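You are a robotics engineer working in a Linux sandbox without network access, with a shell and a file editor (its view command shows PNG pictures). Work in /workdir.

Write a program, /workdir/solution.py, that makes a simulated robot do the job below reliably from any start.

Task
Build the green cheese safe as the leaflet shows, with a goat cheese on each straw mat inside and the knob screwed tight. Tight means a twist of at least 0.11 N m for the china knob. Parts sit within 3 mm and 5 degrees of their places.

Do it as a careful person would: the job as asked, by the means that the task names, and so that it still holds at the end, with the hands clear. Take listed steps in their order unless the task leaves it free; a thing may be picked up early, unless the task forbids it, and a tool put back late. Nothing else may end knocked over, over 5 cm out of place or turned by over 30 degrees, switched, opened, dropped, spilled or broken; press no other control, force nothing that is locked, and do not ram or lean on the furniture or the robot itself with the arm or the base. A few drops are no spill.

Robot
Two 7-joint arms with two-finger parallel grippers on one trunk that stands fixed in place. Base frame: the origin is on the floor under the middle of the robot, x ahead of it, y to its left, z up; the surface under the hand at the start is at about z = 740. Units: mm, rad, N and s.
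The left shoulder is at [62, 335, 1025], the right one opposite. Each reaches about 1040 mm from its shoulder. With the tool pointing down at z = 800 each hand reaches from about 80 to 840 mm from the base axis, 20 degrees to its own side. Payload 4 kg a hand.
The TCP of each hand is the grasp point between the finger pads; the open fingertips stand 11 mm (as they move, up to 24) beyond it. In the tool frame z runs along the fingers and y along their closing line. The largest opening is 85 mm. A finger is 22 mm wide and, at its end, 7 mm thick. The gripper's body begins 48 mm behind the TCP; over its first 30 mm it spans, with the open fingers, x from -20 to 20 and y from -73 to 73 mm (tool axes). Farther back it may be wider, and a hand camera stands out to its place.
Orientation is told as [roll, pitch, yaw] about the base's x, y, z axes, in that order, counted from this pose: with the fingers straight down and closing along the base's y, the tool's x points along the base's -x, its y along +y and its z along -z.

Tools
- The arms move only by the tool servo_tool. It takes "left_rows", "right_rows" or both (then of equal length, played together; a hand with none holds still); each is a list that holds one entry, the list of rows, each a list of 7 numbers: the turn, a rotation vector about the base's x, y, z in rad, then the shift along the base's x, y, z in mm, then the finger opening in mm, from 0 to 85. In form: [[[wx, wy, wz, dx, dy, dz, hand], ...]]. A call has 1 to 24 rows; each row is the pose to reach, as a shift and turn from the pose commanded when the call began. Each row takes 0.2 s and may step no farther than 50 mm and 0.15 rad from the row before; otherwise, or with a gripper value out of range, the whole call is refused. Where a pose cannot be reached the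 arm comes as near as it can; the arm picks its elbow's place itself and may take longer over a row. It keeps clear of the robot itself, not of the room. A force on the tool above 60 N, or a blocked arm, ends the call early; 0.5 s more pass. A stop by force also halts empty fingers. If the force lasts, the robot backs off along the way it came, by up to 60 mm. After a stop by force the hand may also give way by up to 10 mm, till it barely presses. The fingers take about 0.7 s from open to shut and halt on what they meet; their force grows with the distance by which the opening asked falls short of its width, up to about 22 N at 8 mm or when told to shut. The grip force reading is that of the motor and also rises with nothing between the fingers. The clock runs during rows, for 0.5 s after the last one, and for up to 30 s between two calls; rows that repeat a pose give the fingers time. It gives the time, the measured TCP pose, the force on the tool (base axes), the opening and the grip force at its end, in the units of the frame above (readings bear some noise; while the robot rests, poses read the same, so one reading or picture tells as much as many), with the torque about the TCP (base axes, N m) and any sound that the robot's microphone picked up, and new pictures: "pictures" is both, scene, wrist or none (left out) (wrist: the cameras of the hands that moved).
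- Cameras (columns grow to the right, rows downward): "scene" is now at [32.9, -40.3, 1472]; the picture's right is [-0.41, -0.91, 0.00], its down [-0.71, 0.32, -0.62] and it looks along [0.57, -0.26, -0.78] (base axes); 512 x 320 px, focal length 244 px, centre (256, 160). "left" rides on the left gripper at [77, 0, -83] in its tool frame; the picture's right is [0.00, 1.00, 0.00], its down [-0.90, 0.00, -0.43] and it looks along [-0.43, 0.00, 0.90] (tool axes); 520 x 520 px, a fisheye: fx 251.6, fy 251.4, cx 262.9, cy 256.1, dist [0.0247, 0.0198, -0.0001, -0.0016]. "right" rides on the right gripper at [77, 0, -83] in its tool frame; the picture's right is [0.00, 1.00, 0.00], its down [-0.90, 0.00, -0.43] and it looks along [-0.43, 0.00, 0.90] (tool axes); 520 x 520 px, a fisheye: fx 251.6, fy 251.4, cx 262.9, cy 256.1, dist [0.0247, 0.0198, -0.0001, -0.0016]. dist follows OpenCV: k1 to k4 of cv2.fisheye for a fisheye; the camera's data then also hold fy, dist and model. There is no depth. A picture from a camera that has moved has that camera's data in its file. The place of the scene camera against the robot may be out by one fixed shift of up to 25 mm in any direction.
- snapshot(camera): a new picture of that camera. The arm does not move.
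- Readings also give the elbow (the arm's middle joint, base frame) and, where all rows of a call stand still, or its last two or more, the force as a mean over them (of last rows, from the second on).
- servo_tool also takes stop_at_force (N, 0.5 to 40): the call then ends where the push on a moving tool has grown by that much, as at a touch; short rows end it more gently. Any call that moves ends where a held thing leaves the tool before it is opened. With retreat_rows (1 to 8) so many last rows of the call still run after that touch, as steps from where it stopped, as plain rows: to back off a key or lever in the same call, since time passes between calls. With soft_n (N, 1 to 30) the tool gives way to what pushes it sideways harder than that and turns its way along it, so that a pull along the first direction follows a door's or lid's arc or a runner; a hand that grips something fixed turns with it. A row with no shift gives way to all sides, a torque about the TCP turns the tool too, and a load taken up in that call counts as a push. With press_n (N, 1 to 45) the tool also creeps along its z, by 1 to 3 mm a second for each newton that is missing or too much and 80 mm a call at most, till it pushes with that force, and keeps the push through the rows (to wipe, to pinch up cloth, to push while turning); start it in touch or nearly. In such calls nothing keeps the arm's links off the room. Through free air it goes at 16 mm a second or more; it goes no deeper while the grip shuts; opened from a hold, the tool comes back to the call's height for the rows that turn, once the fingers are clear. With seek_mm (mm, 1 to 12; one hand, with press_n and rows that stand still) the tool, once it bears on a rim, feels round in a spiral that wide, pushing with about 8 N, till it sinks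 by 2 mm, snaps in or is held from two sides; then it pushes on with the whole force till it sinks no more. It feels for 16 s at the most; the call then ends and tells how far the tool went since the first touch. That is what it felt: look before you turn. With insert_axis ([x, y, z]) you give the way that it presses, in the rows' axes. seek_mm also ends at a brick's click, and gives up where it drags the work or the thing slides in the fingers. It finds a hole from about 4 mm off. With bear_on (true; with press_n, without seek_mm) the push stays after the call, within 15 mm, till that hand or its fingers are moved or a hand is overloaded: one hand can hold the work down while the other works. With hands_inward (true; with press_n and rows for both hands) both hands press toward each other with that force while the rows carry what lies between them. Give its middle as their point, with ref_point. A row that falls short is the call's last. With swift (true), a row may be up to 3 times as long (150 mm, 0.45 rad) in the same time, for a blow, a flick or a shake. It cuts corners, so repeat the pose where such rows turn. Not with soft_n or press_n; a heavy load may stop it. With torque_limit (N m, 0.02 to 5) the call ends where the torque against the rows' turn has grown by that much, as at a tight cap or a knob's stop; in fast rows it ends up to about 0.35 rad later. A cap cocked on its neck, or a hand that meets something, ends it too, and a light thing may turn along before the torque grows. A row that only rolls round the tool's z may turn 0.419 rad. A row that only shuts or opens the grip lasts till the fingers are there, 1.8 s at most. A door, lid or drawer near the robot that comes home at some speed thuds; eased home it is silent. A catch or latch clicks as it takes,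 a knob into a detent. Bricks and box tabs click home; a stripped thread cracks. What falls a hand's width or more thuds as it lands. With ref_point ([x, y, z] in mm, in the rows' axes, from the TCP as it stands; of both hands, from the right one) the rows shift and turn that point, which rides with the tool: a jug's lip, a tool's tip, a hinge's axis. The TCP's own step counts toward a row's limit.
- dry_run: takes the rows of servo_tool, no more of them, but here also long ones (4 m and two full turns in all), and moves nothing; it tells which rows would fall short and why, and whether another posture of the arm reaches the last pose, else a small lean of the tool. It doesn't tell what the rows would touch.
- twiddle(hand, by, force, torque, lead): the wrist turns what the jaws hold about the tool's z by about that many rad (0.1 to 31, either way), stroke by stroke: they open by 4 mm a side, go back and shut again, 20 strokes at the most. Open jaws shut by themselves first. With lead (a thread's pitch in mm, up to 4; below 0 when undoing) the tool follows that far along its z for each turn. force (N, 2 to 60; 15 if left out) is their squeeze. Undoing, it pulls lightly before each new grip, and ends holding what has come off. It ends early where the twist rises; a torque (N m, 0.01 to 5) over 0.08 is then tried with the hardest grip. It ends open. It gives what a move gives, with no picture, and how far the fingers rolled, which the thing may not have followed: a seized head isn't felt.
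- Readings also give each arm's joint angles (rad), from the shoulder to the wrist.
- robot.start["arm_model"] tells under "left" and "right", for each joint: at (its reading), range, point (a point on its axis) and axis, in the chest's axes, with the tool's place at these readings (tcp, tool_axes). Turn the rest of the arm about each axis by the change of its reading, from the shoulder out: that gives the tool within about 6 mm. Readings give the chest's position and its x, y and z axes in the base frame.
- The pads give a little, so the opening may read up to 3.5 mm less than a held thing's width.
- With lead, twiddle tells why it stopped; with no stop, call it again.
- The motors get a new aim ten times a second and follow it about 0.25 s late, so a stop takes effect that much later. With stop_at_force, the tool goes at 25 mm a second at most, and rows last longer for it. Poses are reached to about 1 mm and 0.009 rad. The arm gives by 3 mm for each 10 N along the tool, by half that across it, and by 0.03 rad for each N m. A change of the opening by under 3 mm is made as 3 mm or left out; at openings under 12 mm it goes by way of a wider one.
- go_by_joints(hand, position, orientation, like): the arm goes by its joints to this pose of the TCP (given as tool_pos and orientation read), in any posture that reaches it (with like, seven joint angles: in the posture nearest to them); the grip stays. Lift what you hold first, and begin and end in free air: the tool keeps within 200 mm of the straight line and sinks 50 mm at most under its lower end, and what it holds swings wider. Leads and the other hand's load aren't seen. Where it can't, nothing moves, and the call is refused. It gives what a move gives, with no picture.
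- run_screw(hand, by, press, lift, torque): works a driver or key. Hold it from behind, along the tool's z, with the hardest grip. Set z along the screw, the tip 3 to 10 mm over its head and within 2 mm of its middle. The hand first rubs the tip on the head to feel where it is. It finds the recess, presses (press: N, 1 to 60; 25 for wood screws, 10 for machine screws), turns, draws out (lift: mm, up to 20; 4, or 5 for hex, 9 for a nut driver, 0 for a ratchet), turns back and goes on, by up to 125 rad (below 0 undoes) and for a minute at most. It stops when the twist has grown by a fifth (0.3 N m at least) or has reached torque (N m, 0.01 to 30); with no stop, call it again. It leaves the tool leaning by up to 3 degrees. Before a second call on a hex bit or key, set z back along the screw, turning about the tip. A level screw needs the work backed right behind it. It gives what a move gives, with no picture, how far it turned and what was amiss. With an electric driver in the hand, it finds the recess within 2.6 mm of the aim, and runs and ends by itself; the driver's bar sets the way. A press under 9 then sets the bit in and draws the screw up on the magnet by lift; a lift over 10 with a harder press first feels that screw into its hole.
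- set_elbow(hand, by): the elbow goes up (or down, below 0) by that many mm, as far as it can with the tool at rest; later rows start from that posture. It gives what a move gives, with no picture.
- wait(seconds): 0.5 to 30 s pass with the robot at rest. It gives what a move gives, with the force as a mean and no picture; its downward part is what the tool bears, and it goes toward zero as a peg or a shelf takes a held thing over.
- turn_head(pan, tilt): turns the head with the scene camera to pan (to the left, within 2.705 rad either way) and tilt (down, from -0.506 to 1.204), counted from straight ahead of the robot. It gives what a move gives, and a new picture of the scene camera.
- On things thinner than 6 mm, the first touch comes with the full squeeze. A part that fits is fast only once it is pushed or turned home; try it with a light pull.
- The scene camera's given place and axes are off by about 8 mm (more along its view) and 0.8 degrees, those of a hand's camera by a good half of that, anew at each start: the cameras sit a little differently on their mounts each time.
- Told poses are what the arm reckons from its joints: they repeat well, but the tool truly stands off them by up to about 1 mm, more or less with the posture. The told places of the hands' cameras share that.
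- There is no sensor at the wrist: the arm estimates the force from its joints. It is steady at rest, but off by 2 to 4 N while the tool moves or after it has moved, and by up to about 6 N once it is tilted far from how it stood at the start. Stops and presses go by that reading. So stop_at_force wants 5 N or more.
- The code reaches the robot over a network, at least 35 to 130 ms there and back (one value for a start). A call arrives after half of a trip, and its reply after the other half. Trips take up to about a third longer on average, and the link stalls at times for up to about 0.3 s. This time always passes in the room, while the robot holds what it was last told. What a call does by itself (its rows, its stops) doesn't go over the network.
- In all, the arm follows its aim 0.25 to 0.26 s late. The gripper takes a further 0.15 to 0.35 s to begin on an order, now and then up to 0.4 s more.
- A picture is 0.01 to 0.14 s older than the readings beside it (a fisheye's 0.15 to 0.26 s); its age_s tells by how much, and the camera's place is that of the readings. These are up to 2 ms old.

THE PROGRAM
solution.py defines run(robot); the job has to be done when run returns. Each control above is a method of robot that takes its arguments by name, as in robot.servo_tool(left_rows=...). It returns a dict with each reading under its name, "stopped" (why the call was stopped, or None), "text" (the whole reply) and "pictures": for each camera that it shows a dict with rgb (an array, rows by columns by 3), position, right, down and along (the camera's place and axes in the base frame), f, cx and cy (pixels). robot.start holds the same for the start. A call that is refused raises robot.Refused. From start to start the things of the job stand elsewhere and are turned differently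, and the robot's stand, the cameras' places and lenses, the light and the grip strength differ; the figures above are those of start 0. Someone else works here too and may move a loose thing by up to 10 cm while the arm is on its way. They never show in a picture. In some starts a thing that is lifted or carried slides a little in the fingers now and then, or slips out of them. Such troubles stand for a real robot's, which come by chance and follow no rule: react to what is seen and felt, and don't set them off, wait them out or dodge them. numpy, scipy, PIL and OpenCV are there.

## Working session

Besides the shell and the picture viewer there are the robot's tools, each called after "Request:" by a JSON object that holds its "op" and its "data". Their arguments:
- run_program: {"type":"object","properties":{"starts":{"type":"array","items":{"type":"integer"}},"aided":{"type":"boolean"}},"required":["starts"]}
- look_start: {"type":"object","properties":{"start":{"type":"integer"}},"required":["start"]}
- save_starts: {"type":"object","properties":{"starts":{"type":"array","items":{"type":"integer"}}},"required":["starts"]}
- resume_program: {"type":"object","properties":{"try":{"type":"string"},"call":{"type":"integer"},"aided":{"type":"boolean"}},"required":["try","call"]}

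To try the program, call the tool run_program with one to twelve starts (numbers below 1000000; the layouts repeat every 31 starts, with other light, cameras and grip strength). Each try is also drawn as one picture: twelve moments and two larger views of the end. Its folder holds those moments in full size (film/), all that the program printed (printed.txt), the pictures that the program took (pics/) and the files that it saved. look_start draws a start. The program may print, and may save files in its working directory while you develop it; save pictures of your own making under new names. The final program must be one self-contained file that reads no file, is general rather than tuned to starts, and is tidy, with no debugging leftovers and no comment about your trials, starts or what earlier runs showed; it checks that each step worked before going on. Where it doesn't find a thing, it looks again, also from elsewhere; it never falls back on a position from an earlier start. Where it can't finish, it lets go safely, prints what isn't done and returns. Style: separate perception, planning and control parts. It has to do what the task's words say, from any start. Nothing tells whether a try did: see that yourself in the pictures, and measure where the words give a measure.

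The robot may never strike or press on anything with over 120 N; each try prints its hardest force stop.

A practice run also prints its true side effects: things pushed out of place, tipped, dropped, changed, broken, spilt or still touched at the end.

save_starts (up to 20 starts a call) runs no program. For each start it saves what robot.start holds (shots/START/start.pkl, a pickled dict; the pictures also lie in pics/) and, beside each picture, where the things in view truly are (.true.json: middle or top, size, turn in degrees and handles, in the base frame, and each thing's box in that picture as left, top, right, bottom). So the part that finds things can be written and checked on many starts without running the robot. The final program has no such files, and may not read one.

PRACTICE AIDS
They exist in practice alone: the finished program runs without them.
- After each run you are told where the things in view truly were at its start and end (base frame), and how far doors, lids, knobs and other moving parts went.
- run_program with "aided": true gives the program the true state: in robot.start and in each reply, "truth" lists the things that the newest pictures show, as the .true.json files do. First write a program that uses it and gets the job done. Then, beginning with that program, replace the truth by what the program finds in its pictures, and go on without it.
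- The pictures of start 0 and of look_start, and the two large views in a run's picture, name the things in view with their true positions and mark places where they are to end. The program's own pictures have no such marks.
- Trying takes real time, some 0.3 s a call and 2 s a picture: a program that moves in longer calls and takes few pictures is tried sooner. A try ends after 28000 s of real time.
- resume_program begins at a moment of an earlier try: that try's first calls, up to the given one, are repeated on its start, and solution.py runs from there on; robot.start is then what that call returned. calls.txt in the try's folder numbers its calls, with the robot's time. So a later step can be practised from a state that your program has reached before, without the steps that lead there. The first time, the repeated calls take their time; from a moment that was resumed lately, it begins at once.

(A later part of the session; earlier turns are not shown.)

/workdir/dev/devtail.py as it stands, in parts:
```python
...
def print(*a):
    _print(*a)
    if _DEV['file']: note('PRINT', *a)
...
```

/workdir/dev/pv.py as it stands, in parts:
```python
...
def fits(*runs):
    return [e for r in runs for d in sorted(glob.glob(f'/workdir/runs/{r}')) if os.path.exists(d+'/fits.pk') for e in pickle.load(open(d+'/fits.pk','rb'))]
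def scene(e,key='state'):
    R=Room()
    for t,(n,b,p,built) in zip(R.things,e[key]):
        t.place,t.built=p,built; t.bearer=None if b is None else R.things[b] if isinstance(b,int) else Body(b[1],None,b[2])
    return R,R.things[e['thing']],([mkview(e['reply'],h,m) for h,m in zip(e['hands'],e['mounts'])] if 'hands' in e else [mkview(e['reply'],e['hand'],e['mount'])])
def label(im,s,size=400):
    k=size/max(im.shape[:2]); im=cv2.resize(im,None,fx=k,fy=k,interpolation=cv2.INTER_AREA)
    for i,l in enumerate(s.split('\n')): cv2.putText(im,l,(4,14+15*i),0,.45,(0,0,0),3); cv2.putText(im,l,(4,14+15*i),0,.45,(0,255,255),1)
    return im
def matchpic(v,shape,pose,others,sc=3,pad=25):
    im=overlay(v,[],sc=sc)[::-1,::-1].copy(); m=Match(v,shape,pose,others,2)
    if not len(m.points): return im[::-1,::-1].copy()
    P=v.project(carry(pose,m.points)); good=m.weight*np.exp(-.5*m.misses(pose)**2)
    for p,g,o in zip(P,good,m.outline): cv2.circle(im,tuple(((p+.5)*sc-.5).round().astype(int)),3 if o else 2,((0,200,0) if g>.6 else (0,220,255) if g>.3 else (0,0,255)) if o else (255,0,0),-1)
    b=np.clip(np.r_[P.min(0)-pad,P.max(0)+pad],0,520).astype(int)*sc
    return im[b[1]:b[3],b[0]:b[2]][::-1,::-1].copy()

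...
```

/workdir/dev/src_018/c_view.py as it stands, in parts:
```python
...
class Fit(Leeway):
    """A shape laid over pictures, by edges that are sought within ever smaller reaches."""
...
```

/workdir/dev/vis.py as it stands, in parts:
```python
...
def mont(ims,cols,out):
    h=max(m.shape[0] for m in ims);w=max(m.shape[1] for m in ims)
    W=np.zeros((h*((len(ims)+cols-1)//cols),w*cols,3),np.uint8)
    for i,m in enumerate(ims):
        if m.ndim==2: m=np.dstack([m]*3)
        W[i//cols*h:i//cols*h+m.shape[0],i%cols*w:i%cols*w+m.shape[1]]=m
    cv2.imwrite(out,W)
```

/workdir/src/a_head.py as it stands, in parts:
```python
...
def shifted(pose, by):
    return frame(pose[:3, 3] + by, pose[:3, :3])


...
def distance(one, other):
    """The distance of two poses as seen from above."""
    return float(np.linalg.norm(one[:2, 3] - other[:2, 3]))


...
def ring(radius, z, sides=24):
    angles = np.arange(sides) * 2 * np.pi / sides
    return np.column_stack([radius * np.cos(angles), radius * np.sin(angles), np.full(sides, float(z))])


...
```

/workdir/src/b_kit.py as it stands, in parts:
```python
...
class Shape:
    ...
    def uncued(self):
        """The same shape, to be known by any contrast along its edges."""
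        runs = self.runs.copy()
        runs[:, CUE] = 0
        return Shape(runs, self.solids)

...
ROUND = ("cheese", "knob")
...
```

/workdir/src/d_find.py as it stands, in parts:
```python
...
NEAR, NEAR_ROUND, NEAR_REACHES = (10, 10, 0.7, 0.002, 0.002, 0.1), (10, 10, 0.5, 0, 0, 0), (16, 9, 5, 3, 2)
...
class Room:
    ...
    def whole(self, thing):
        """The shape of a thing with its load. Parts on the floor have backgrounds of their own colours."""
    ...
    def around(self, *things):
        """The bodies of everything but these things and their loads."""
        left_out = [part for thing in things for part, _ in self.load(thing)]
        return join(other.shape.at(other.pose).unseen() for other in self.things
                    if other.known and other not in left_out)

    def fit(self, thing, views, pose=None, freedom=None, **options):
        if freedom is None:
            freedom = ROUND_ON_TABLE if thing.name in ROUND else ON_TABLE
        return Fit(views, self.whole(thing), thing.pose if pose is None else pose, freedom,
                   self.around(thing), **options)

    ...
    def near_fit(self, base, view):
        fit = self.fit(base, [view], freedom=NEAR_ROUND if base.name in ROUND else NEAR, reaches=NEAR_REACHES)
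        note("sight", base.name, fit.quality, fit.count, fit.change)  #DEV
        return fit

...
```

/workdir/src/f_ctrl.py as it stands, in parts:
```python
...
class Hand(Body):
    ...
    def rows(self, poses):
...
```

View /workdir/runs/025_start117/film.png

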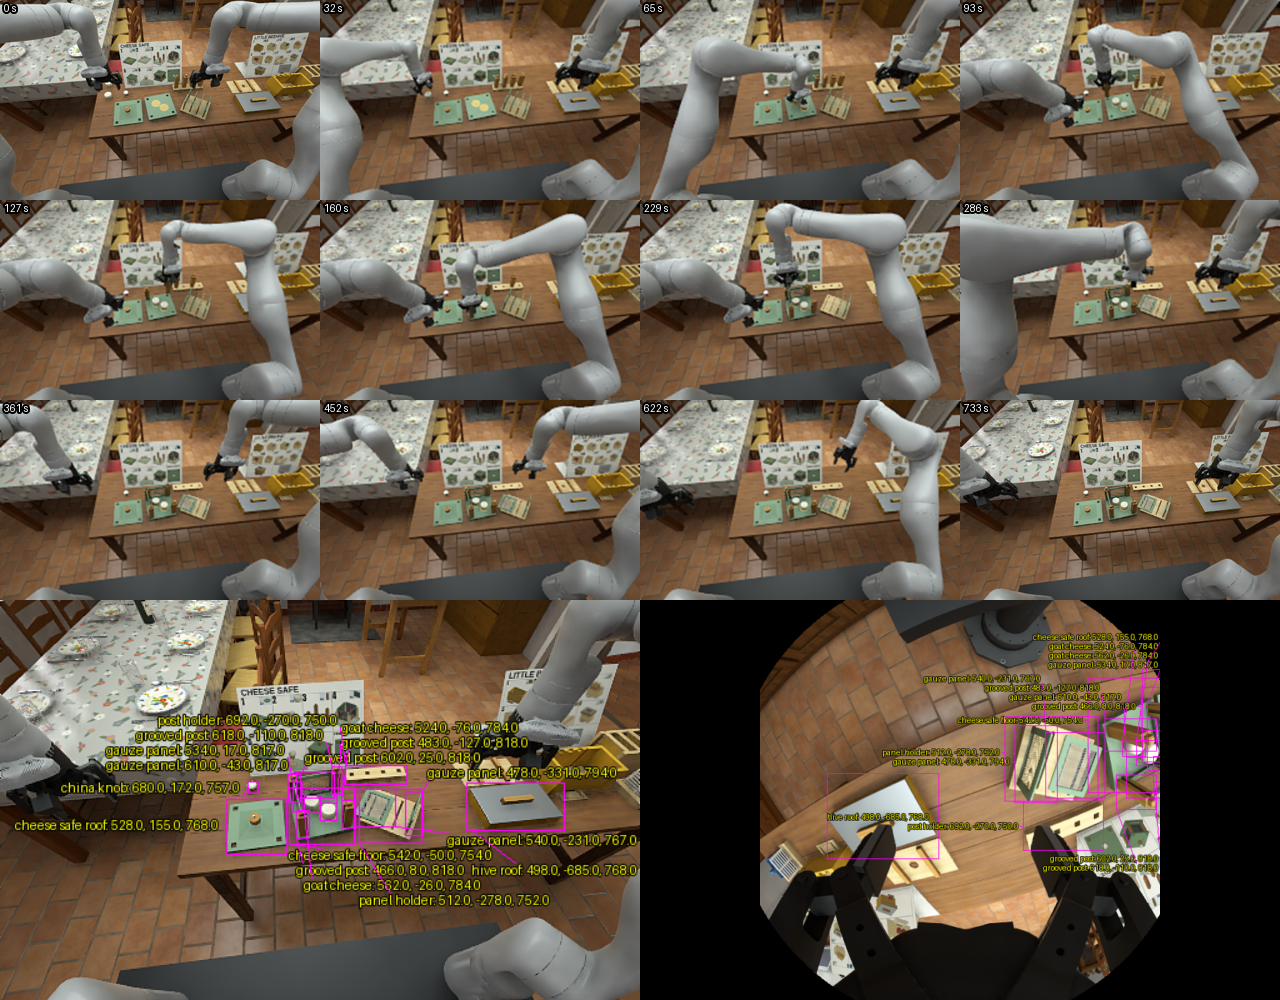

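```bash
cd /workdir && cat src/c_view.py src/c_wide.py
```

```text
# =====================================================================================
# Perception
# =====================================================================================

CHANNELS = np.array([[1 / 3, 1 / 3, 1 / 3], [-1, 1, 0], [0, -1, 1]], np.float32)
LIGHT, GREENNESS, BLUENESS = range(3)
GAMMA, BLACK_LEVEL = 2.2, 4.0
EDGE_STEP, ANY_CONTRAST = 0.11, (0.4, 0.7, 0.7)
STRAY_COST, SEEN_WELL = 1.5, 0.52


def finger_length(opening):
    """How far the fingertips stand beyond the TCP; they swing on an arc as they shut."""
    return float(np.sqrt(57.15 ** 2 - (opening / 2 - 5) ** 2) - 32.4)


def gripper_blocks(opening):
    """The corners of blocks that enclose the palm, the links and the fingers, in the tool frame."""
    inner, tip = opening / 2, finger_length(opening)
    blocks = [slab((-90, 30, 42), (-54, 14, 36))]
    for side in (-1, 1):
        def corners(*levels):
            return np.array([(x, side * y, z) for z, wide, near, far in levels
                             for x in (-wide, wide) for y in (near, far)], float)
        blocks.append(corners((tip, 11, inner, inner + 7.5), (tip - 38, 11, inner, inner + 15)))
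        blocks.append(corners((tip - 38, 14, inner + 1, inner + 20), (tip - 48, 19.5, inner + 1, inner + 31),
                              (-70, 19.5, 10, 73)))
    return blocks


class View:
    """One picture from a hand's camera, with the blocks of the grippers in the room.

    Its mount is a shared record of that camera's error.
    """

    def __init__(self, picture, blocks, mount):
        axes = np.column_stack([picture["right"], picture["down"], picture["along"]])
        self.told = frame(picture["position"], Rotation.from_matrix(axes).as_matrix())
        self.blocks, self.mount = blocks, mount
        self.focus = np.array([picture["f"], picture["fy"]])
        self.centre = np.array([picture["cx"], picture["cy"]])
        self.lens = np.r_[np.asarray(picture["dist"])[::-1], 1.0]
        self.rgb = cv2.GaussianBlur((255 * (picture["rgb"] / 255) ** GAMMA).astype(np.float32), (0, 0), 0.6)
        self.planes = np.log(self.rgb + BLACK_LEVEL) @ CHANNELS.T / GAMMA
        self.clear = self.clear_pixels()

    @property
    def pose(self):
        return self.told @ twist(self.mount)

    def project(self, points, camera=None):
        camera = self.pose if camera is None else camera
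        local = (np.asarray(points, float) - camera[:3, 3]) @ camera[:3, :3]
        off_axis = np.hypot(local[..., 0], local[..., 1]) + 1e-9
        angle = np.arctan2(off_axis, local[..., 2])
        scale = angle * np.polyval(self.lens, angle ** 2) / off_axis
        return self.centre + self.focus * local[..., :2] * scale[..., None]

    def clear_pixels(self):
        """Where the picture shows the room, rather than a gripper or the rim of the lens."""
        clear = np.zeros(self.rgb.shape[:2], np.uint8)
        cv2.circle(clear, tuple(int(c) for c in self.centre), int(1.1 * self.focus[0]), 1, -1)
        clear[:3] = clear[-3:] = clear[:, :3] = clear[:, -3:] = 0
        gripper = np.zeros_like(clear)
        for block in self.blocks:
            if carry(inverse(self.pose), block)[:, 2].min() > 0:
                cv2.fillConvexPoly(gripper, cv2.convexHull(self.project(block).round().astype(np.int32)), 1)
        slack = 5 if self.mount.any() else 29
        return clear & (1 - cv2.dilate(gripper, np.ones((slack, slack), np.uint8)))

    @staticmethod
    def sample(image, pixels, how=cv2.INTER_LINEAR):
        """The image's values at a grid of pixel places."""
        return cv2.remap(image, pixels.astype(np.float32), None, how)

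    def shows(self, pixels):
        columns, rows = np.moveaxis(np.clip(pixels.round().astype(int), 0, min(self.clear.shape) - 1), -1, 0)
        return self.clear[rows, columns] > 0

    def colours(self, points, others):
        """The channels' values at points in the room, and which of these the view shows."""
        pixels = self.project(points)
        seen = self.shows(pixels) & ~hidden(points, self.pose[:3, 3], others.solids)
        return self.sample(self.planes, pixels[None])[0], seen


def hidden(points, eye, solids):
    """Which points lie behind one of the solids, as seen from the eye."""
    behind = np.zeros(len(points), bool)
    rays = points - eye
    for planes, _ in solids:
        outside = planes[:, :3] @ eye + planes[:, 3] + 0.25
        rate = rays @ planes[:, :3].T
        crossing = -outside / np.where(np.abs(rate) < 1e-9, 1e-9, rate)
        enter = np.where(rate < 0, crossing, 0).max(axis=1)
        leave = np.where(rate >= 0, crossing, 1).min(axis=1)
        behind |= enter < np.minimum(leave, 1)
    return behind


def visible_runs(view, shape, pose, others):
    """The runs of a shape that the view should show, and which of them are creases within its outline."""
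    eye = carry(inverse(pose), view.pose[:3, 3])
    runs = shape.runs
    sight = unit(eye - runs[:, MIDDLE])
    facing_a, facing_b = (np.sum(sight * runs[:, face], axis=1) for face in (FACE_A, FACE_B))
    crease = (facing_a > 0.15) & (facing_b > 0.15) & (runs[:, SHARP] > 0)
    keep = (facing_a * facing_b < 0) | crease
    runs, crease = runs[keep], crease[keep]
    if len(runs):
        places = carry(pose, runs[:, MIDDLE])
        keep = view.shows(view.project(places)) & ~hidden(runs[:, MIDDLE], eye, shape.solids)
        keep &= ~hidden(places, view.pose[:3, 3], others.solids)
        runs, crease = runs[keep], crease[keep]
    return runs, crease


def edge_profiles(view, runs, crease, pose, reach):
    """For each run: its pixel, its normal in the picture, and the strength of an edge at offsets along that."""
    camera = inverse(pose) @ view.pose
    middle = view.project(runs[:, MIDDLE], camera)
    span = view.project(runs[:, MIDDLE] + runs[:, SPAN], camera) - middle
    normal = unit(span[:, ::-1] * (1, -1))
    outward = view.project(runs[:, MIDDLE] + runs[:, OUTWARD], camera) - middle
    normal *= np.where(np.sum(outward * normal, axis=1) < 0, -1, 1)[:, None]
    offsets = np.arange(-reach - 1.5, reach + 1.6, 0.5)
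    across = middle[:, None] + offsets[:, None] * normal[:, None]
    colours = np.mean([view.sample(view.rgb, across + k * span[:, None]) for k in (-1, -0.5, 0, 0.5, 1)], axis=0)
    level = cv2.blur(colours, (17, 1), borderType=cv2.BORDER_REPLICATE)[:, 2:-2] + BLACK_LEVEL
    step = (colours[:, 4:] - colours[:, :-4]) / level @ CHANNELS.T
    cued = runs[:, CUE].any(axis=1) & ~crease
    strength = np.where(cued[:, None], np.einsum("ntc,nc->nt", step, runs[:, CUE]),
                        np.linalg.norm(step * ANY_CONTRAST, axis=2))
    strength *= view.shows(across[:, 2:-2]) * (np.linalg.norm(span, axis=1) > 0.25)[:, None]
    return middle, normal, offsets[2:-2], strength


class Match:
    """The edges that one view shows near those of a shape."""

    def __init__(self, view, shape, pose, others, reach):
        self.view = view
        runs, crease = visible_runs(view, shape, pose, others)
        if reach > 3:
            runs, crease = runs[~crease], crease[~crease]
        self.points, self.outline, self.weight = runs[:, MIDDLE], ~crease, np.zeros(len(runs))
        self.pixels = self.normal = np.zeros((len(runs), 2))
        if len(runs):
            middle, self.normal, offsets, strength = edge_profiles(view, runs, crease, pose, reach)
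            left, here, right = strength[:, :-2], strength[:, 1:-1], strength[:, 2:]
            peaks = (here >= left) & (here > right) & (here > 0.4 * EDGE_STEP)
            merit = peaks * here * np.exp(-0.5 * (offsets[1:-1] / reach) ** 2)
            best = (np.arange(len(runs)), merit.argmax(axis=1))
            bend = np.minimum(left[best] - 2 * here[best] + right[best], -1e-9)
            found = offsets[1:-1][best[1]] + np.clip(0.25 * (left[best] - right[best]) / bend, -0.25, 0.25)
            self.pixels = middle + found[:, None] * self.normal
            self.weight = peaks[best] * np.minimum(here[best] / EDGE_STEP, 1.0)

    def misses(self, pose, camera=None):
        """By how many pixels the shape's edges lie off the seen ones."""
        return np.sum((self.view.project(carry(pose, self.points), camera) - self.pixels) * self.normal, axis=1)


def robust_solve(misses, weight, start, spread, scale):
    """Least squares that discounts misses beyond the scale; the unknowns are expected within their spread of 0."""
    values = np.array(start, float)
    for _ in range(4):
        now = misses(values)
        slopes = np.column_stack([(misses(values + 1e-3 * step) - now) / 1e-3 for step in np.diag(spread)])
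        trust = weight / (1 + (now / scale) ** 2)
        normal = slopes.T @ (slopes * trust[:, None]) + np.eye(len(values))
        values -= spread * np.linalg.solve(normal, slopes.T @ (trust * now) + values / spread)
    return values, spread * np.sqrt(np.diag(np.linalg.inv(normal)))


class Leeway:
    """A pose that is known but roughly. `freedom` gives the spread of its shifts and turns about `pivot`."""

    def __init__(self, pose, freedom, pivot=None):
        self.free = np.flatnonzero(freedom)
        self.spread = np.array(freedom, float)[self.free]
        self.pivot = frame(pose[:3, 3]) if pivot is None else pivot
        self.local = inverse(self.pivot) @ pose
        self.pose, self.change, self.doubt = pose, 0 * self.spread, self.spread

    def posed(self, values):
        six = np.zeros(6)
        six[self.free] = values
        return self.pivot @ twist(six) @ self.local


class Fit(Leeway):
    """A shape laid over pictures, by edges that are sought within ever smaller reaches."""

    def __init__(self, views, shape, pose, freedom, others=Shape(), reaches=(8, 5, 3, 2), pivot=None, guess=0.0):
        super().__init__(pose, freedom, pivot)
        self.views, self.shape, self.others = views, shape, others

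        def misses(values):
            there = self.posed(values)
            return np.concatenate([match.misses(there) for match in matches])

        values = self.spread * guess
        for reach in reaches:
            matches = [Match(view, shape, self.posed(values), others, reach) for view in views]
            weight = np.concatenate([match.weight for match in matches])
            values, self.doubt = robust_solve(misses, weight, values, self.spread, 0.3 * reach)
        self.pose, self.change = self.posed(values), values
        outline = np.concatenate([match.outline for match in matches])
        agreement = weight * np.exp(-0.5 * misses(values) ** 2)
        self.count, self.support = int(outline.sum()), float(agreement[outline].sum())
        self.quality = self.support / max(self.count, 1)
        self.stray = STRAY_COST * np.log1p(np.sum((values / self.spread) ** 2))
        self.merit = agreement.sum() - self.stray
        self.shows = self.quality > SEEN_WELL and self.support > 6

    def match(self, shape=None):
        return Match(self.views[0], shape or self.shape, self.pose, self.others, 2)

    def guesses(self, reach, count):
        """Unlike values, in spreads, at which many edges within the reach would agree with the first view."""
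        view, pose = self.views[0], self.posed(0.0)
        runs, crease = visible_runs(view, self.shape, pose, self.others)
        if not len(runs):
            return []
        middle, normal, offsets, strength = edge_profiles(view, runs, crease, pose, reach)
        crests = (strength >= cv2.dilate(strength, np.ones((1, 7)))) * np.minimum(strength / EDGE_STEP, 1.0)
        crests = cv2.filter2D(crests, -1, np.exp(-0.5 * np.linspace(-2, 2, 13) ** 2)[None])
        slopes = [np.sum((view.project(carry(self.posed(step), runs[:, MIDDLE])) - middle) * normal, axis=1)
                  for step in np.diag(self.spread)]
        trials = np.random.default_rng(0).normal(size=(6000, len(slopes))) * 1.3
        shifts = trials @ slopes
        cells = np.clip(np.round(2 * (shifts - offsets[0])).astype(int), 0, len(offsets) - 1)
        votes = np.minimum(crests[np.arange(len(runs)), cells], 1.0).sum(axis=1)
        votes -= STRAY_COST * np.log1p(np.sum(trials ** 2, axis=1))
        found = []
        for _ in range(count):
            found.append(trials[votes.argmax()])
            votes[np.sqrt(np.mean((shifts - shifts[votes.argmax()]) ** 2, axis=1)) < 2.5] = -np.inf
        return found


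def near_fits(view, shape, pose, freedom, others, pivot=None):
    """Fits in one near view, from the expected pose and from guesses round it; the best first."""
    fit = functools.partial(Fit, [view], shape, pose, freedom, others, (3, 2, 2), pivot)
    expected = fit()
    return sorted([expected] + [fit(guess) for guess in expected.guesses(30, 4)], key=lambda each: -each.merit)


def adjust(ties):
    """Solves for things and cameras together; gives the share of the edges that then agree.

    A tie is a match with the leeway of its thing and the leeway of its camera's error.
    """
    leeways = list(dict.fromkeys(leeway for _, *pair in ties for leeway in pair))
    cuts = np.cumsum([len(leeway.spread) for leeway in leeways])[:-1]

    def misses(values):
        poses = {leeway: leeway.posed(part) for leeway, part in zip(leeways, np.split(values, cuts))}
        return np.concatenate([match.misses(poses[thing], match.view.pose @ poses[error])
                               for match, thing, error in ties])

    spread = np.concatenate([leeway.spread for leeway in leeways])
    values, weight = 0 * spread, np.concatenate([match.weight for match, _, _ in ties])
    for scale in (30, 4, 1):
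        values, doubt = robust_solve(misses, weight, values, spread, scale)
    for leeway, part, its_doubt in zip(leeways, np.split(values, cuts), np.split(doubt, cuts)):
        leeway.pose, leeway.change, leeway.doubt = leeway.posed(part), part, its_doubt
    return np.average(np.abs(misses(values)) < 1.5, weights=weight)


ON_TABLE = (20, 20, 0, 0, 0, 0.2)
ROUND_ON_TABLE = (20, 20, 0, 0, 0, 0)
ROUGHLY = (8, 8, 5, 0.015, 0.015, 0.05)
MOUNT_ERROR = (4, 4, 7, 0.007, 0.007, 0.007)


def calibrate(views, things):
    """Finds a camera's error on its mount from its views of things at rest, given as (shape, rough pose)."""
    error, ties = Leeway(np.eye(4), MOUNT_ERROR), []
    for shape, pose in things:
        leeway = Leeway(pose, ON_TABLE)
        fits = [Fit([view], shape, pose, ROUGHLY, reaches=(14, 9, 5, 3)) for view in views]
        ties += [(fit.match(), leeway, error) for fit in fits if fit.support > 30 and fit.quality > 0.5]
    if len(ties) < 3:
        return False
    agreement = adjust(ties)
    views[0].mount += error.change
    for view in views:
        view.clear = view.clear_pixels()
    note('calibrate', len(ties), error.change, error.doubt[:3], agreement)  #DEV
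    return error.doubt[:3].max() < 1.5 and agreement > 0.8
class EdgeMap:
    """The edges in a view that known things do not account for, as they fall on the table's plane.

    An edge is kept as a complex number at twice its angle, so that clutter cancels out when the map is blurred.
    """
    CELL, SIZE, BEFORE_PRINT = 1.25, 960, 0.3

    def __init__(self, view, spot, known, printed):
        self.eye, self.corner = np.float32(view.pose[:3, 3]), np.float32(spot[:2, 3] - self.CELL * self.SIZE / 2)
        grid = np.stack(np.indices((self.SIZE, self.SIZE)), axis=-1) * self.CELL + self.corner
        points = np.dstack([grid, np.full(grid.shape[:2], TABLE)])
        pixels = view.project(points)
        planes = view.sample(view.planes, pixels) * np.float32(ANY_CONTRAST) * GAMMA
        dy, dx = (cv2.Sobel(planes, -1, *order) / 4 for order in ((1, 0), (0, 1)))
        edges = cv2.GaussianBlur(np.dstack([(dy * dy - dx * dx).sum(axis=2), -2 * (dx * dy).sum(axis=2)]), (0, 0), 0.8)
        power = np.linalg.norm(edges, axis=2) + 1e-9
        runs, _ = visible_runs(view, known, np.eye(4), Shape())
        lines = view.project(runs[:, None, MIDDLE] + runs[:, None, SPAN] * [[-1.5], [1.5]])
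        strange = cv2.polylines(view.clear.copy(), lines.round().astype(np.int32), False, 0, 3)
        strength = np.minimum(np.sqrt(power) / EDGE_STEP, 1) * view.sample(strange, pixels, cv2.INTER_NEAREST)
        strength *= power / cv2.dilate(power, np.ones((5, 5)))
        before_print = hidden(points[::8, ::8].reshape(-1, 3), view.pose[:3, 3], printed.solids)
        strength *= np.kron(np.where(before_print, self.BEFORE_PRINT, 1).reshape(self.SIZE // 8, -1), np.ones((8, 8)))
        self.edges, self.blurred = edges * (strength / power)[..., None], {}

    def votes(self, middles, spans, blur):
        """How well the map bears out runs, whose middles and spans are given coordinate by coordinate."""
        if blur not in self.blurred:
            self.blurred[blur] = blur * cv2.GaussianBlur(self.edges, (0, 0), blur).view(np.complex64)[..., 0]
        slopes = (middles[:2] - self.eye[:2, None, None]) / np.minimum(middles[2] - self.eye[2], -60)
        places = slopes * (np.float32(TABLE) - self.eye[2]) + (self.eye[:2] - self.corner)[:, None, None]
        edge = self.blurred[blur][tuple((places / self.CELL + 0.5).clip(0, self.SIZE - 1).astype(np.int32))]
        x, y = spans[:2] - spans[2] * slopes
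        return (edge.real * (x * x - y * y) + 2 * edge.imag * x * y) / np.maximum(x * x + y * y, 4)


class Swarm:
    """Many poses in which a fallen part might lie round a spot, thinned out and nudged toward what the views show."""
    STAGES = ((5, 5000, 70), (3, 1000, 110), (1.5, 250, 200))
    DEEPEST_SEAT, HIGHEST = 22.0, TABLE + 180

    def __init__(self, name, views, spot, spreads, known, printed, random):
        self.maps = [EdgeMap(view, spot, known, printed) for view in views]
        self.relief, self.random = Relief(known), random
        self.origin = frame(-SHAPES[name].middle)
        self.runs = np.float32(random.permutation(SHAPES[name].at(self.origin).runs))
        self.points = carry(self.origin, random.permutation(part_skin(name, 25))[:70])
        count = 2500 * max(spreads)
        sides = np.array([(0, 0, 0), (2, 0, 0), (1, 0, 0), (-1, 0, 0), (0, 1, 0)])[random.integers(5, size=count)]
        tilts = random.normal(size=(count, 3)) * (1, 1, 0) * random.choice((0, 0.15, 0.45), (count, 1))
        yaws = np.outer(random.uniform(0, 2 * np.pi, count), UP)
        self.turns = (Rotation.from_rotvec(tilts) * Rotation.from_rotvec(yaws)
                      * Rotation.from_rotvec(sides * QUARTER)).as_matrix()
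        self.places = (spot[:3, 3] + random.normal(size=(count, 3)) * random.choice(spreads, (count, 1))) * (1, 1, 0)
        self.places[:, 2] = self.in_batches(self.rise, self.turns, self.places) - random.choice((0, 0, 0, 15), count)

    @staticmethod
    def in_batches(function, turns, places, *more):
        return np.concatenate([function(turns[k:k + 1000], places[k:k + 1000], *more)
                               for k in range(0, len(turns), 1000)])

    def rise(self, turns, places):
        """How far the part would have to rise to rest on what is known."""
        return self.relief.depth(self.points @ turns.transpose(0, 2, 1) + places[:, None], -8)

    def score(self, turns, places, blur, count):
        runs, turns, places, total = self.runs[:count], np.float32(turns), np.float32(places), 0.0
        middles, spans = (np.ascontiguousarray(np.moveaxis(each, 1, 0)) for each in (
            turns @ runs[:, MIDDLE].T + places[..., None], turns @ runs[:, SPAN].T))
        for edges in self.maps:
            eyes = np.einsum("nij,ni->nj", turns, edges.eye - places)
            a, b = (eyes @ runs[:, face].T > np.sum(runs[:, MIDDLE] * runs[:, face], axis=1) for face in (FACE_A, FACE_B))
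            total = total + np.sum(edges.votes(middles, spans, blur) * ((a ^ b) | a & (runs[:, SHARP] > 0)), axis=1)
        return np.where(places[:, 2] < self.HIGHEST, total, -np.inf)

    def best(self, wanted):
        turns, places, size = self.turns, self.places, np.linalg.norm(self.points, axis=1).max()
        scores = self.in_batches(self.score, turns, places, 5, 50)

        def fittest(kept, grain):
            """The best pose of each kind, so that a few places do not draw the whole swarm."""
            order = np.argsort(-scores)
            kinds = np.round(np.column_stack([places, size * np.abs(turns[:, 2])])[order] / grain)
            return order[np.sort(np.unique(kinds, axis=0, return_index=True)[1])[:kept]]

        for blur, kept, count in self.STAGES:
            order = fittest(kept, 12)
            turns, places = turns[order], places[order]
            scores = self.in_batches(self.score, turns, places, blur, count)
            for _ in range(20):
                steps = self.random.normal(size=(len(turns), 6)) * blur * self.random.uniform(0.2, 1.2, (len(turns), 1))
                new_turns, new_places = spin(steps[:, 3:] * 1.5 / size) @ turns, places + steps[:, :3]
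                rise = self.rise(new_turns, new_places)
                new_places[:, 2] += np.clip(0, rise - self.DEEPEST_SEAT, rise + 3)
                new_scores = self.in_batches(self.score, new_turns, new_places, blur, count)
                better = new_scores > scores
                turns[better], places[better], scores[better] = new_turns[better], new_places[better], new_scores[better]
        return [frame(places[k], turns[k]) @ self.origin for k in {*fittest(wanted, 8), *fittest(wanted, 45)}]
```

```bash
cd /workdir/dev && cat rp.py pv.py fv.py t31.py t35.py resume.py && B=0,0,520,520 S=520 python3 show.py 025_start113:9,15 025_start117:127
```

```text
"""Replays a run with its own solution.py; collects every near look (kind, views, state)."""
import sys,pickle,os,types,io,contextlib
import numpy as np
def records(run):
    with open(f'/workdir/runs/{run}/log.pk','rb') as f:
        while True:
            try: yield pickle.load(f)
            except EOFError: return
class End(BaseException): pass
class Fake:
    class Refused(Exception): pass
    def __init__(s,run,g): s.it=records(run); s.start=next(s.it)[2]; s.g=g; s.last=s.start
    def __getattr__(s,name):
        def call(**a):
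            try: n,args,r=next(s.it)
            except StopIteration: raise End()
            assert n==name,(n,name)
            s.g['_DEV']['n']+=1
            if isinstance(r,str): raise s.Refused(r)
            s.g['_DEV']['t']=r.get('time_s',0)
            if r.get('truth'): s.g['_DEV']['truth']=r['truth']
            s.last=r; return r
        return call
def collect(run):
    g={'__name__':'sol'}; exec(compile(open(f'/workdir/runs/{run}/solution.py').read(),'sol','exec'),g); out=[]; fk=Fake(run,g); R=g['Room']
    def state(room): return [(t.name,None if t.bearer is None else room.things.index(t.bearer) if t.bearer in room.things else ('hand',t.bearer.name,t.bearer.pose.copy()),None if t.place is None else t.place.copy(),t.built) for t in room.things]
    def wrapm(name):
        f=getattr(R,name)
        def w(self,thing,views,*a,**k):
            V=views if isinstance(views,list) else [views]
            hands=[[h for h in('left','right') if h in fk.last.get('pictures',{}) and np.allclose(fk.last['pictures'][h]['position'],v.told[:3,3])][0] for v in V]
            e=dict(kind=name,run=run,n=g['_DEV']['n'],thing=self.things.index(thing),name=thing.name,state=state(self),args=a,hands=hands,mounts=[v.mount.copy() for v in V],reply=fk.last)
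            r=f(self,thing,views,*a,**k); e['result']=getattr(r,'name',r); e['after']=state(self); out.append(e); return r
        setattr(R,name,w)
    for m in('sight','settle','sight_held'): wrapm(m)
    try:
        with contextlib.redirect_stdout(io.StringIO()): g['_run'](fk)
    except End: pass
    except Exception as e: print('replay ended',repr(e))
    pickle.dump(out,open(f'/workdir/runs/{run}/fits.pk','wb')); return out
if __name__=='__main__':
    for r in sys.argv[1:]: print(r,len(collect(r)),flush=True)
import sys,pickle,glob,json,os
sys.path.insert(0,'/workdir/dev')
note=lambda *a:None
for f in sorted(glob.glob('/workdir/src/*.py')): exec(compile(open(f).read(),f,'exec'))
from vis import mont
from reach import things
np.set_printoptions(precision=2,suppress=True,linewidth=170)
D=np.radians
CAM=frame((77,0,-83),Rotation.from_matrix(np.array([[0,1,0],[-.9026,0,-.4305],[-.4305,0,.9026]]).T).as_matrix())
def toolof(r,h): return frame(r[h+'_tool_pos'],Rotation.from_euler('xyz',r[h+'_orientation']).as_matrix()@TOOL_DOWN)
def mkview(r,h,mount):
    p=r['pictures'][h]; blocks=[carry(toolof(r,k),b) for k in('left','right') for b in gripper_blocks(r[k+'_gripper_width'])]
    v=View(p,blocks,mount); v.raw=p['rgb']; v.tool=toolof(r,h); return v
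def pk(f,mount,opening=None):
    r=pickle.load(open(f,'rb')); return mkview(r,list(r['pictures'])[0],mount,opening)
def overlay(v,items,sc=2,box=None,others=Shape(),mask=True,pad=15):
    im=cv2.resize(v.raw[:,:,::-1],None,fx=sc,fy=sc,interpolation=cv2.INTER_CUBIC); P=[]
    if mask:
        cs,_=cv2.findContours(cv2.resize(v.clear,None,fx=sc,fy=sc,interpolation=cv2.INTER_NEAREST),cv2.RETR_LIST,cv2.CHAIN_APPROX_NONE); cv2.drawContours(im,cs,-1,(255,120,0),1)
    for shape,pose in items:
        runs,cr=visible_runs(v,shape,pose,others)
        if not len(runs): continue
        a=v.project(carry(pose,runs[:,MIDDLE]-runs[:,SPAN]*.6)); b=v.project(carry(pose,runs[:,MIDDLE]+runs[:,SPAN]*.6)); P.append(a)
        for p,q,c in zip(a,b,cr): cv2.line(im,tuple((((p+.5)*sc-.5)*16).astype(int)),tuple((((q+.5)*sc-.5)*16).astype(int)),(255,0,0) if c else (255,0,255),1,cv2.LINE_AA,4)
    if isinstance(box,str) and P:
        P=np.vstack(P); box=np.clip(np.r_[P.min(0)-pad,P.max(0)+pad],0,520).astype(int)
    if box is not None and not isinstance(box,str): im=im[int(box[1]*sc):int(box[3]*sc),int(box[0]*sc):int(box[2]*sc)]
    return im[::-1,::-1].copy()
def rectv(v,o,u,w,half,res=6,grid=5):
    hx,hy=half; a=np.arange(-hx*res,hx*res+1)/res; b=np.arange(-hy*res,hy*res+1)/res; A,B=np.meshgrid(a,b)
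    X=np.array(o,float)+A[...,None]*np.array(u)+B[...,None]*np.array(w)
    im=cv2.remap(v.raw,v.project(X).astype(np.float32),None,cv2.INTER_CUBIC)[:,:,::-1].copy()
    for x in range(-(int(hx)//grid)*grid,int(hx)+1,grid):
        for y in range(-(int(hy)//grid)*grid,int(hy)+1,grid): cv2.circle(im,(int((x+hx)*res),int((y+hy)*res)),1,(255,0,255) if x and y else (0,0,255),-1)
    return im
def load(s,run='009'):
    L=pickle.load(open(f'/workdir/runs/{run}_start{s}/log.pkl','rb')); return L
def truths(L):
    T={}
    for tag,r in L:
        if tag.startswith('p_'): break
        for t in r.get('truth',[]): T[(t['name'],tuple(t['centre']))]=t
    G={}
    for (n,c),t in T.items(): G.setdefault(n,[]).append(t)
    return G
def tp(t,z=740): return flat(*t['centre'][:2],z,D(t['yaw']))
STARTS=(51,41,61,36,58,45,38,42,55,34)
def fits(*runs):
    return [e for r in runs for d in sorted(glob.glob(f'/workdir/runs/{r}')) if os.path.exists(d+'/fits.pk') for e in pickle.load(open(d+'/fits.pk','rb'))]
def scene(e,key='state'):
    R=Room()
    for t,(n,b,p,built) in zip(R.things,e[key]):
        t.place,t.built=p,built; t.bearer=None if b is None else R.things[b] if isinstance(b,int) else Body(b[1],None,b[2])
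    return R,R.things[e['thing']],([mkview(e['reply'],h,m) for h,m in zip(e['hands'],e['mounts'])] if 'hands' in e else [mkview(e['reply'],e['hand'],e['mount'])])
def label(im,s,size=400):
    k=size/max(im.shape[:2]); im=cv2.resize(im,None,fx=k,fy=k,interpolation=cv2.INTER_AREA)
    for i,l in enumerate(s.split('\n')): cv2.putText(im,l,(4,14+15*i),0,.45,(0,0,0),3); cv2.putText(im,l,(4,14+15*i),0,.45,(0,255,255),1)
    return im
def matchpic(v,shape,pose,others,sc=3,pad=25):
    im=overlay(v,[],sc=sc)[::-1,::-1].copy(); m=Match(v,shape,pose,others,2)
    if not len(m.points): return im[::-1,::-1].copy()
    P=v.project(carry(pose,m.points)); good=m.weight*np.exp(-.5*m.misses(pose)**2)
    for p,g,o in zip(P,good,m.outline): cv2.circle(im,tuple(((p+.5)*sc-.5).round().astype(int)),3 if o else 2,((0,200,0) if g>.6 else (0,220,255) if g>.3 else (0,0,255)) if o else (255,0,0),-1)
    b=np.clip(np.r_[P.min(0)-pad,P.max(0)+pad],0,520).astype(int)*sc
    return im[b[1]:b[3],b[0]:b[2]][::-1,::-1].copy()

def upright(im,v,p):
    a,b=v.project([p,p+30*UP]); d=-(b-a); ang=np.degrees(np.arctan2(d[0],-d[1])); h,w=im.shape[:2]
    return cv2.warpAffine(im,cv2.getRotationMatrix2D((w/2,h/2),ang,1),(w,h),flags=cv2.INTER_CUBIC)
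from pv import *
from rp import records
NM={'post':'grooved post','panel':'gauze panel','roof':'cheese safe roof','knob':'china knob','cheese':'goat cheese'}
def fell(run):
    e=pickle.load(open(f'/workdir/runs/{run}/fell.pk','rb')); R=Room()
    for t,(n,b,p,built) in zip(R.things,e['state']): t.place,t.built,t.bearer=p,built,None if b is None else R.things[b]
    th=R.things[e['thing']]; th.last_seen=e['spot']; n0,n1,n2=e['n']; over,near,T=[],[],[]
    for i,(n,a,r) in enumerate(records(run)):
        if n0<i<=n2 and not isinstance(r,str) and r.get('pictures'):
            (over if i<=n1 else near).extend(mkview(r,h,e['mounts'][h]) for h in r['pictures'] if h!='scene'); T+=[t for t in r.get('truth',[]) if t['name']==NM[th.name]]
    others=[carry(t.pose,(0,0,50)) for t in R.things if t.name==th.name and t.known]
    T=max(T,key=lambda t:min([np.linalg.norm(o-t['centre']) for o in others]+[999]),default=None)
    return R,th,over,near,T
RUNS=[os.path.basename(os.path.dirname(f)) for f in sorted(glob.glob('/workdir/runs/*/fell.pk'))]
def crop(v,c,r=95,sc=3,items=(),others=Shape()):
    p=v.project(np.array(c,float)); box=np.clip(np.r_[p-r,p+r],0,520).astype(int)
    return overlay(v,list(items),sc=sc,box=box,mask=False,others=others)
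if __name__=='__main__':
    ims=[]
    for run in (sys.argv[1:] or RUNS):
        R,th,over,near,T=fell(run); print(run,th.name,len(near),th.last_seen[:3,3].round(),T and (T['centre'],T['yaw'],T['tilt'],T['foot_top_z']))
        c=T['centre'] if T else th.last_seen[:3,3]
        for v in (near[0],near[len(near)//2]): ims.append(label(crop(v,c,110),run[9:],330))
    mont(ims,6,'/workdir/v/a.png')
from fv import *
import time
def hands():
    H=[Hand('left',1),Hand('right',-1)]
    for h in H: h.place=h.station(*WAITING)
    return H
if __name__=='__main__':
  for run in (sys.argv[1:] or RUNS):
    R,th,over,near,T=fell(run); t=time.time(); R.front=R.around().corners[:,0].min()
    f=R.hunt(th,near,th.last_seen,(50,110)); R.found(th,f.pose); t1=time.time()
    pickle.dump(f.pose,open(f'/workdir/runs/{run}/pose.pk','wb'))
    print(run[9:],th.name,'q %.2f'%f.quality,(carry(f.pose,th.shape.middle)-T['centre']).round(1),th.upset,end=' ')
    if th.upset:
        P=Planner(R,hands(),lambda *a:True); S=Rescuer.homeward(P,th); n=len(S.picks(th.pose)); r=S.plan() or th.name=="post" and S.halfway().plan()
        print('picks',n,'places',len(S.places),r and '%s cost %.1f slope %.0f lean %.0f skew %.0f op %d'%(r.hand.name,r.cost,np.degrees(np.pi-tilt_of(r.pose@r.clasp.tool)),np.degrees(np.pi-tilt_of(r.clasp.grip)),np.degrees(np.linalg.norm(turn_between(r.clasp.grip,r.clasp.tool))),r.clasp.opening),end=' ')
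    print('%.0fs %.0fs'%(t1-t,time.time()-t1),flush=True)
from t31 import *
def plot(R,th,extra=(),c=None,sc=1.2,size=480):
    im=np.full((size,size,3),255,np.uint8); c=carry(th.pose,th.shape.middle) if c is None else c
    P=lambda p:(size/2-(p-c)[...,1::-1]*sc).round().astype(np.int32)
    for _,k in R.around(th).solids: g=int(np.clip(220-(k[:,2].max()-740)*1.3,0,255)); cv2.polylines(im,[cv2.convexHull(P(k))],True,(g,g,g))
    cv2.polylines(im,[cv2.convexHull(P(carry(th.pose,th.shape.corners)))],True,(0,150,0),2)
    for pts,col in extra: cv2.polylines(im,[cv2.convexHull(P(pts))],True,col,1)
    return im
def state(run):
    R,th,over,near,T=fell(run); R.front=R.around().corners[:,0].min(); R.found(th,pickle.load(open(f'/workdir/runs/{run}/pose.pk','rb'))); return R,th
if __name__=='__main__':
    R,th=state('017_start1104'); P=Planner(R,hands(),lambda *a:True); rel=P.relief(th); out=[]
    for L in likenesses('post'):
        for c in clasps('post'):
            t=th.pose@L@c.tool; s=np.pi-tilt_of(t)
            if s<STEEPEST:
                pts=carry(t,gripper_skin(c.opening,26)); cells=rel.cells(pts); rel.depth(pts,2); d=rel.maps[2][cells[:,0],cells[:,1]]-pts[:,2]; k=d.argmax()
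                out.append((d[k].round(1),round(np.degrees(s)),gripper_skin(c.opening,26)[k].round().tolist(),pts[k].round().tolist()))
    for o in sorted(out)[:8]: print(o)
    ims=[plot(R,th)]; R,th=state('018_start1708'); ims.append(plot(R,th)); mont(ims,2,'/workdir/v/a.png')
"""python3 resume.py [stop] RUN[:N] ... : dev build with states embedded"""
import sys,os,pickle,base64,glob,subprocess,numpy as np
subprocess.run(['python3','/workdir/dev/build.py','dev']); S={}
for spec in [a for a in sys.argv[1:] if a!='stop']:
    run,_,n=spec.partition(':'); d=f'/workdir/runs/{run}'; start=int(run.split('start')[1])
    if os.path.exists(d+'/fell.pk'):
        e=pickle.load(open(d+'/fell.pk','rb'))
        s=dict(n=e['n'][0],front=np.inf,mounts=e['mounts'],aims={'left':85.,'right':85.},things=[(b,p,built,False,e['spot'] if i==e['thing'] else None,[]) for i,(_,b,p,built) in enumerate(e['state'])])
    else: s=pickle.load(open(d+f'/state{n}.pk' if n else min(glob.glob(d+'/state*.pk'),key=lambda f:int(f.split('state')[1][:-3])),'rb'))
    S[start]=s; print(run,'call',s['n'])
open('/workdir/solution.py','a').write('import base64\n_STATES = _pk.loads(base64.b64decode(%r)); _STOP = %r\n'%(base64.b64encode(pickle.dumps(S)),'stop' in sys.argv))
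```

View /workdir/v/a.png

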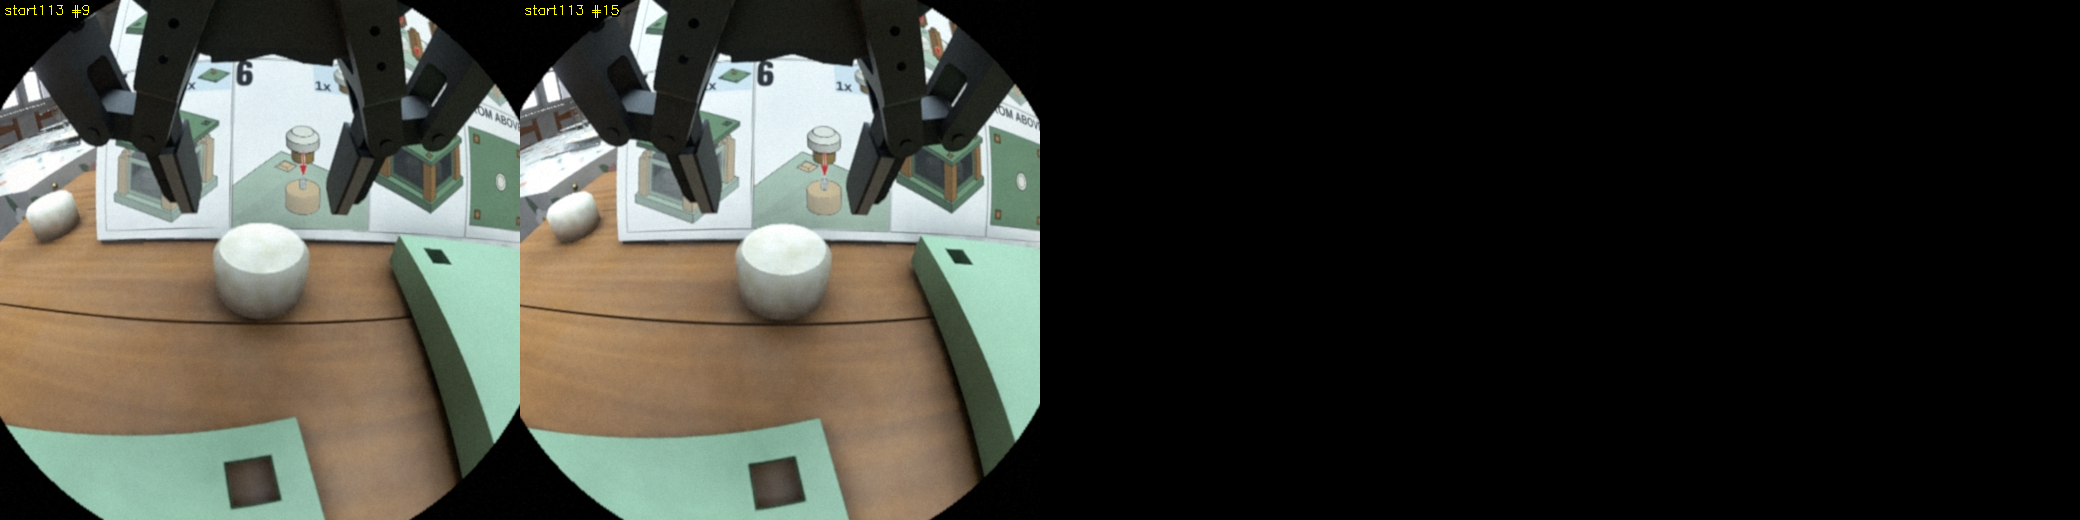

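```bash
cd /workdir/dev && python3 rp.py 025_start113 025_start110 025_start111 025_start112 025_start114 025_start115 025_start116 && cat > t40.py <<'E'
from pv import *
ims=[];rows=[]
for e in fits('025*'):
    if e['kind']!='sight': continue
    R,th,V=scene(e); b=th.root; v=V[0]; f=R.near_fit(b,v); fr=NEAR_ROUND if b.name in ROUND else NEAR
    g=Fit([v],R.whole(b).uncued(),f.pose,fr,R.around(b),(3,2,2))
    # decoy: expected 70 mm off
    dec=[]
    for k in range(4):
        p=shifted(b.pose,70*ring(1,0,4)[k]); d=R.fit(b,[v],p,freedom=fr,reaches=NEAR_REACHES); u=Fit([v],R.whole(b).uncued(),d.pose,fr,R.around(b),(3,2,2))
        dec.append((d.quality,u.quality) if distance(u.pose,f.pose)>10 and u.support>6 else (0,0))
    rows.append((b.name,f.quality,g.quality,distance(f.pose,g.pose),*np.max(dec,0)))
    if e['run'].endswith('113') and len(ims)<2: ims+=[label(matchpic(v,R.whole(b),f.pose,R.around(b)),'cued'),label(matchpic(v,R.whole(b).uncued(),g.pose,R.around(b)),'un')]
for n in sorted({r[0] for r in rows}):
    A=np.array([r[1:] for r in rows if r[0]==n]); print(n,len(A),'min',A.min(0),'med',np.median(A,0),'max',A.max(0))
mont(ims,2,'/workdir/v/a.png')
E
python3 t40.py
```

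```text
025_start113 12
replay ended AttributeError("'Thing' object has no attribute 'told'")
025_start110 12
replay ended AttributeError("'Thing' object has no attribute 'told'")
025_start111 12
replay ended AttributeError("'Thing' object has no attribute 'told'")
025_start112 12
replay ended AttributeError("'Thing' object has no attribute 'told'")
025_start114 12
replay ended AttributeError("'Thing' object has no attribute 'told'")
025_start115 12
replay ended AttributeError("'Thing' object has no attribute 'told'")
025_start116 12
cheese 24 min [0.43 0.83 0.02 0.   0.  ] med [0.68 0.87 0.19 0.03 0.26] max [0.97 0.99 0.64 0.28 0.38]
floor 36 min [0.74 0.73 0.06 0.09 0.2 ] med [0.92 0.95 0.16 0.31 0.38] max [0.99 1.   1.06 0.56 0.55]
holder 6 min [0.73 0.86 0.   0.55 0.71] med [0.83 0.88 0.08 0.73 0.8 ] max [0.88 0.93 0.09 0.75 0.82]
```

View /workdir/v/a.png

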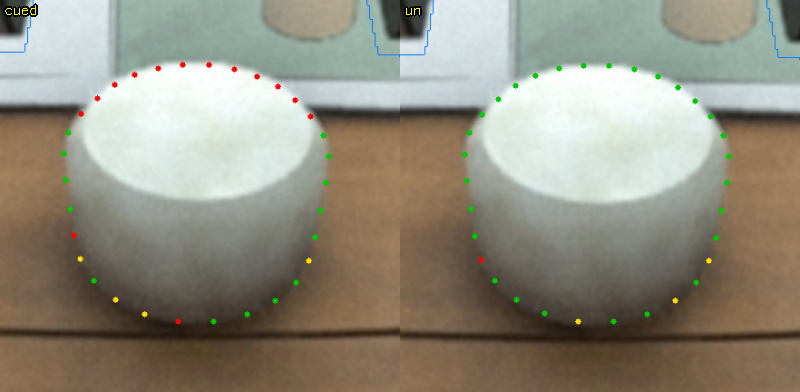

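```bash
cd /workdir/dev && cat ed.py && cat t28.py && python3 t28.py '0*' 2>&1 | tail -60 | cut -c1-220
```

```text
def sub(f,a,b):
    f='/workdir/src/'+f; s=open(f).read(); assert s.count(a)==1,(f,s.count(a),a); open(f,'w').write(s.replace(a,b))
def cut(f,a,b,new):
    f='/workdir/src/'+f; s=open(f).read(); i=s.index(a); j=s.index(b,i+1) if b else len(s); open(f,'w').write(s[:i]+new+s[j:])
from pv import *
from rp import records
for d in sorted(glob.glob('/workdir/runs/'+sys.argv[1])):
    if not os.path.exists(d+'/log.pk'): continue
    run=os.path.basename(d); t0=None; pend=None; prev=None; k=0
    for i,(n,a,r) in enumerate(records(run)):
        if isinstance(r,str) or n=='dry_run': continue
        for h in('left','right'):
            rows=a.get(h+'_rows')
            if rows and len(rows[0])==4 and abs(rows[0][-1][5]-22)<.1: t0=prev['time_s']; p0=prev[h+'_tool_pos']; k+=1
        if r.get('stopped') and 'left the tool' in r['stopped']:
            h='left' if '(left' in r['stopped'] or ('left_rows' in a and 'right_rows' not in a) else 'right'
            print(run,i,'take',k,'t since take %.1f'%(r['time_s']-t0),'from',p0,'at',r[h+'_tool_pos'],'w',prev[h+'_gripper_width'],r[h+'_gripper_width'],r['stopped'][:22],'rows',len(a[h+'_rows'][0]), [l for l in r['text'].split('\n') if 'sound' in l or 'thud' in l]); pend=3
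        if pend and r.get('truth') and r.get('pictures'):
            T=[t for t in r['truth'] if t['tilt']>3 and 'leaflet' not in t['name']]
            if T: print('     ',[(t['name'],t['centre'],t['tilt']) for t in T]); pend=0
            else: pend-=1
        prev=r
    print(run,'takes',k)
010_start62 takes 2
010_start63 takes 1
010_start64 takes 2
010_start67 28 take 1 t since take 46.1 from [652.9, 317.9, 767.1] at [832.6, 283.1, 767.0] w 49.5 49.2 stopped in row 3 (left rows 3 []
      [('goat cheese', [421.0, 440.0, 1029.0], 12)]
010_start67 takes 7
010_start70 takes 5
010_start76 takes 2
010_start82 21 take 1 t since take 19.9 from [783.1, 94.1, 768.1] at [857.1, 292.3, 766.6] w 49.2 50.1 stopped in row 3 (left rows 3 []
010_start82 takes 7
010_start89 takes 2
011_start101 takes 0
011_start62 takes 0
011_start64 takes 0
011_start67 takes 0
Traceback (most recent call last):
  File "/workdir/dev/t28.py", line 13, in <module>
    print(run,i,'take',k,'t since take %.1f'%(r['time_s']-t0),'from',p0,'at',r[h+'_tool_pos'],'w',prev[h+'_gripper_width'],r[h+'_gripper_width'],r['stopped'][:22],'rows',len(a[h+'_rows'][0]), [l for l in r['text'].split(
                                              ~~~~~~~~~~~^~~
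TypeError: unsupported operand type(s) for -: 'float' and 'NoneType'
```

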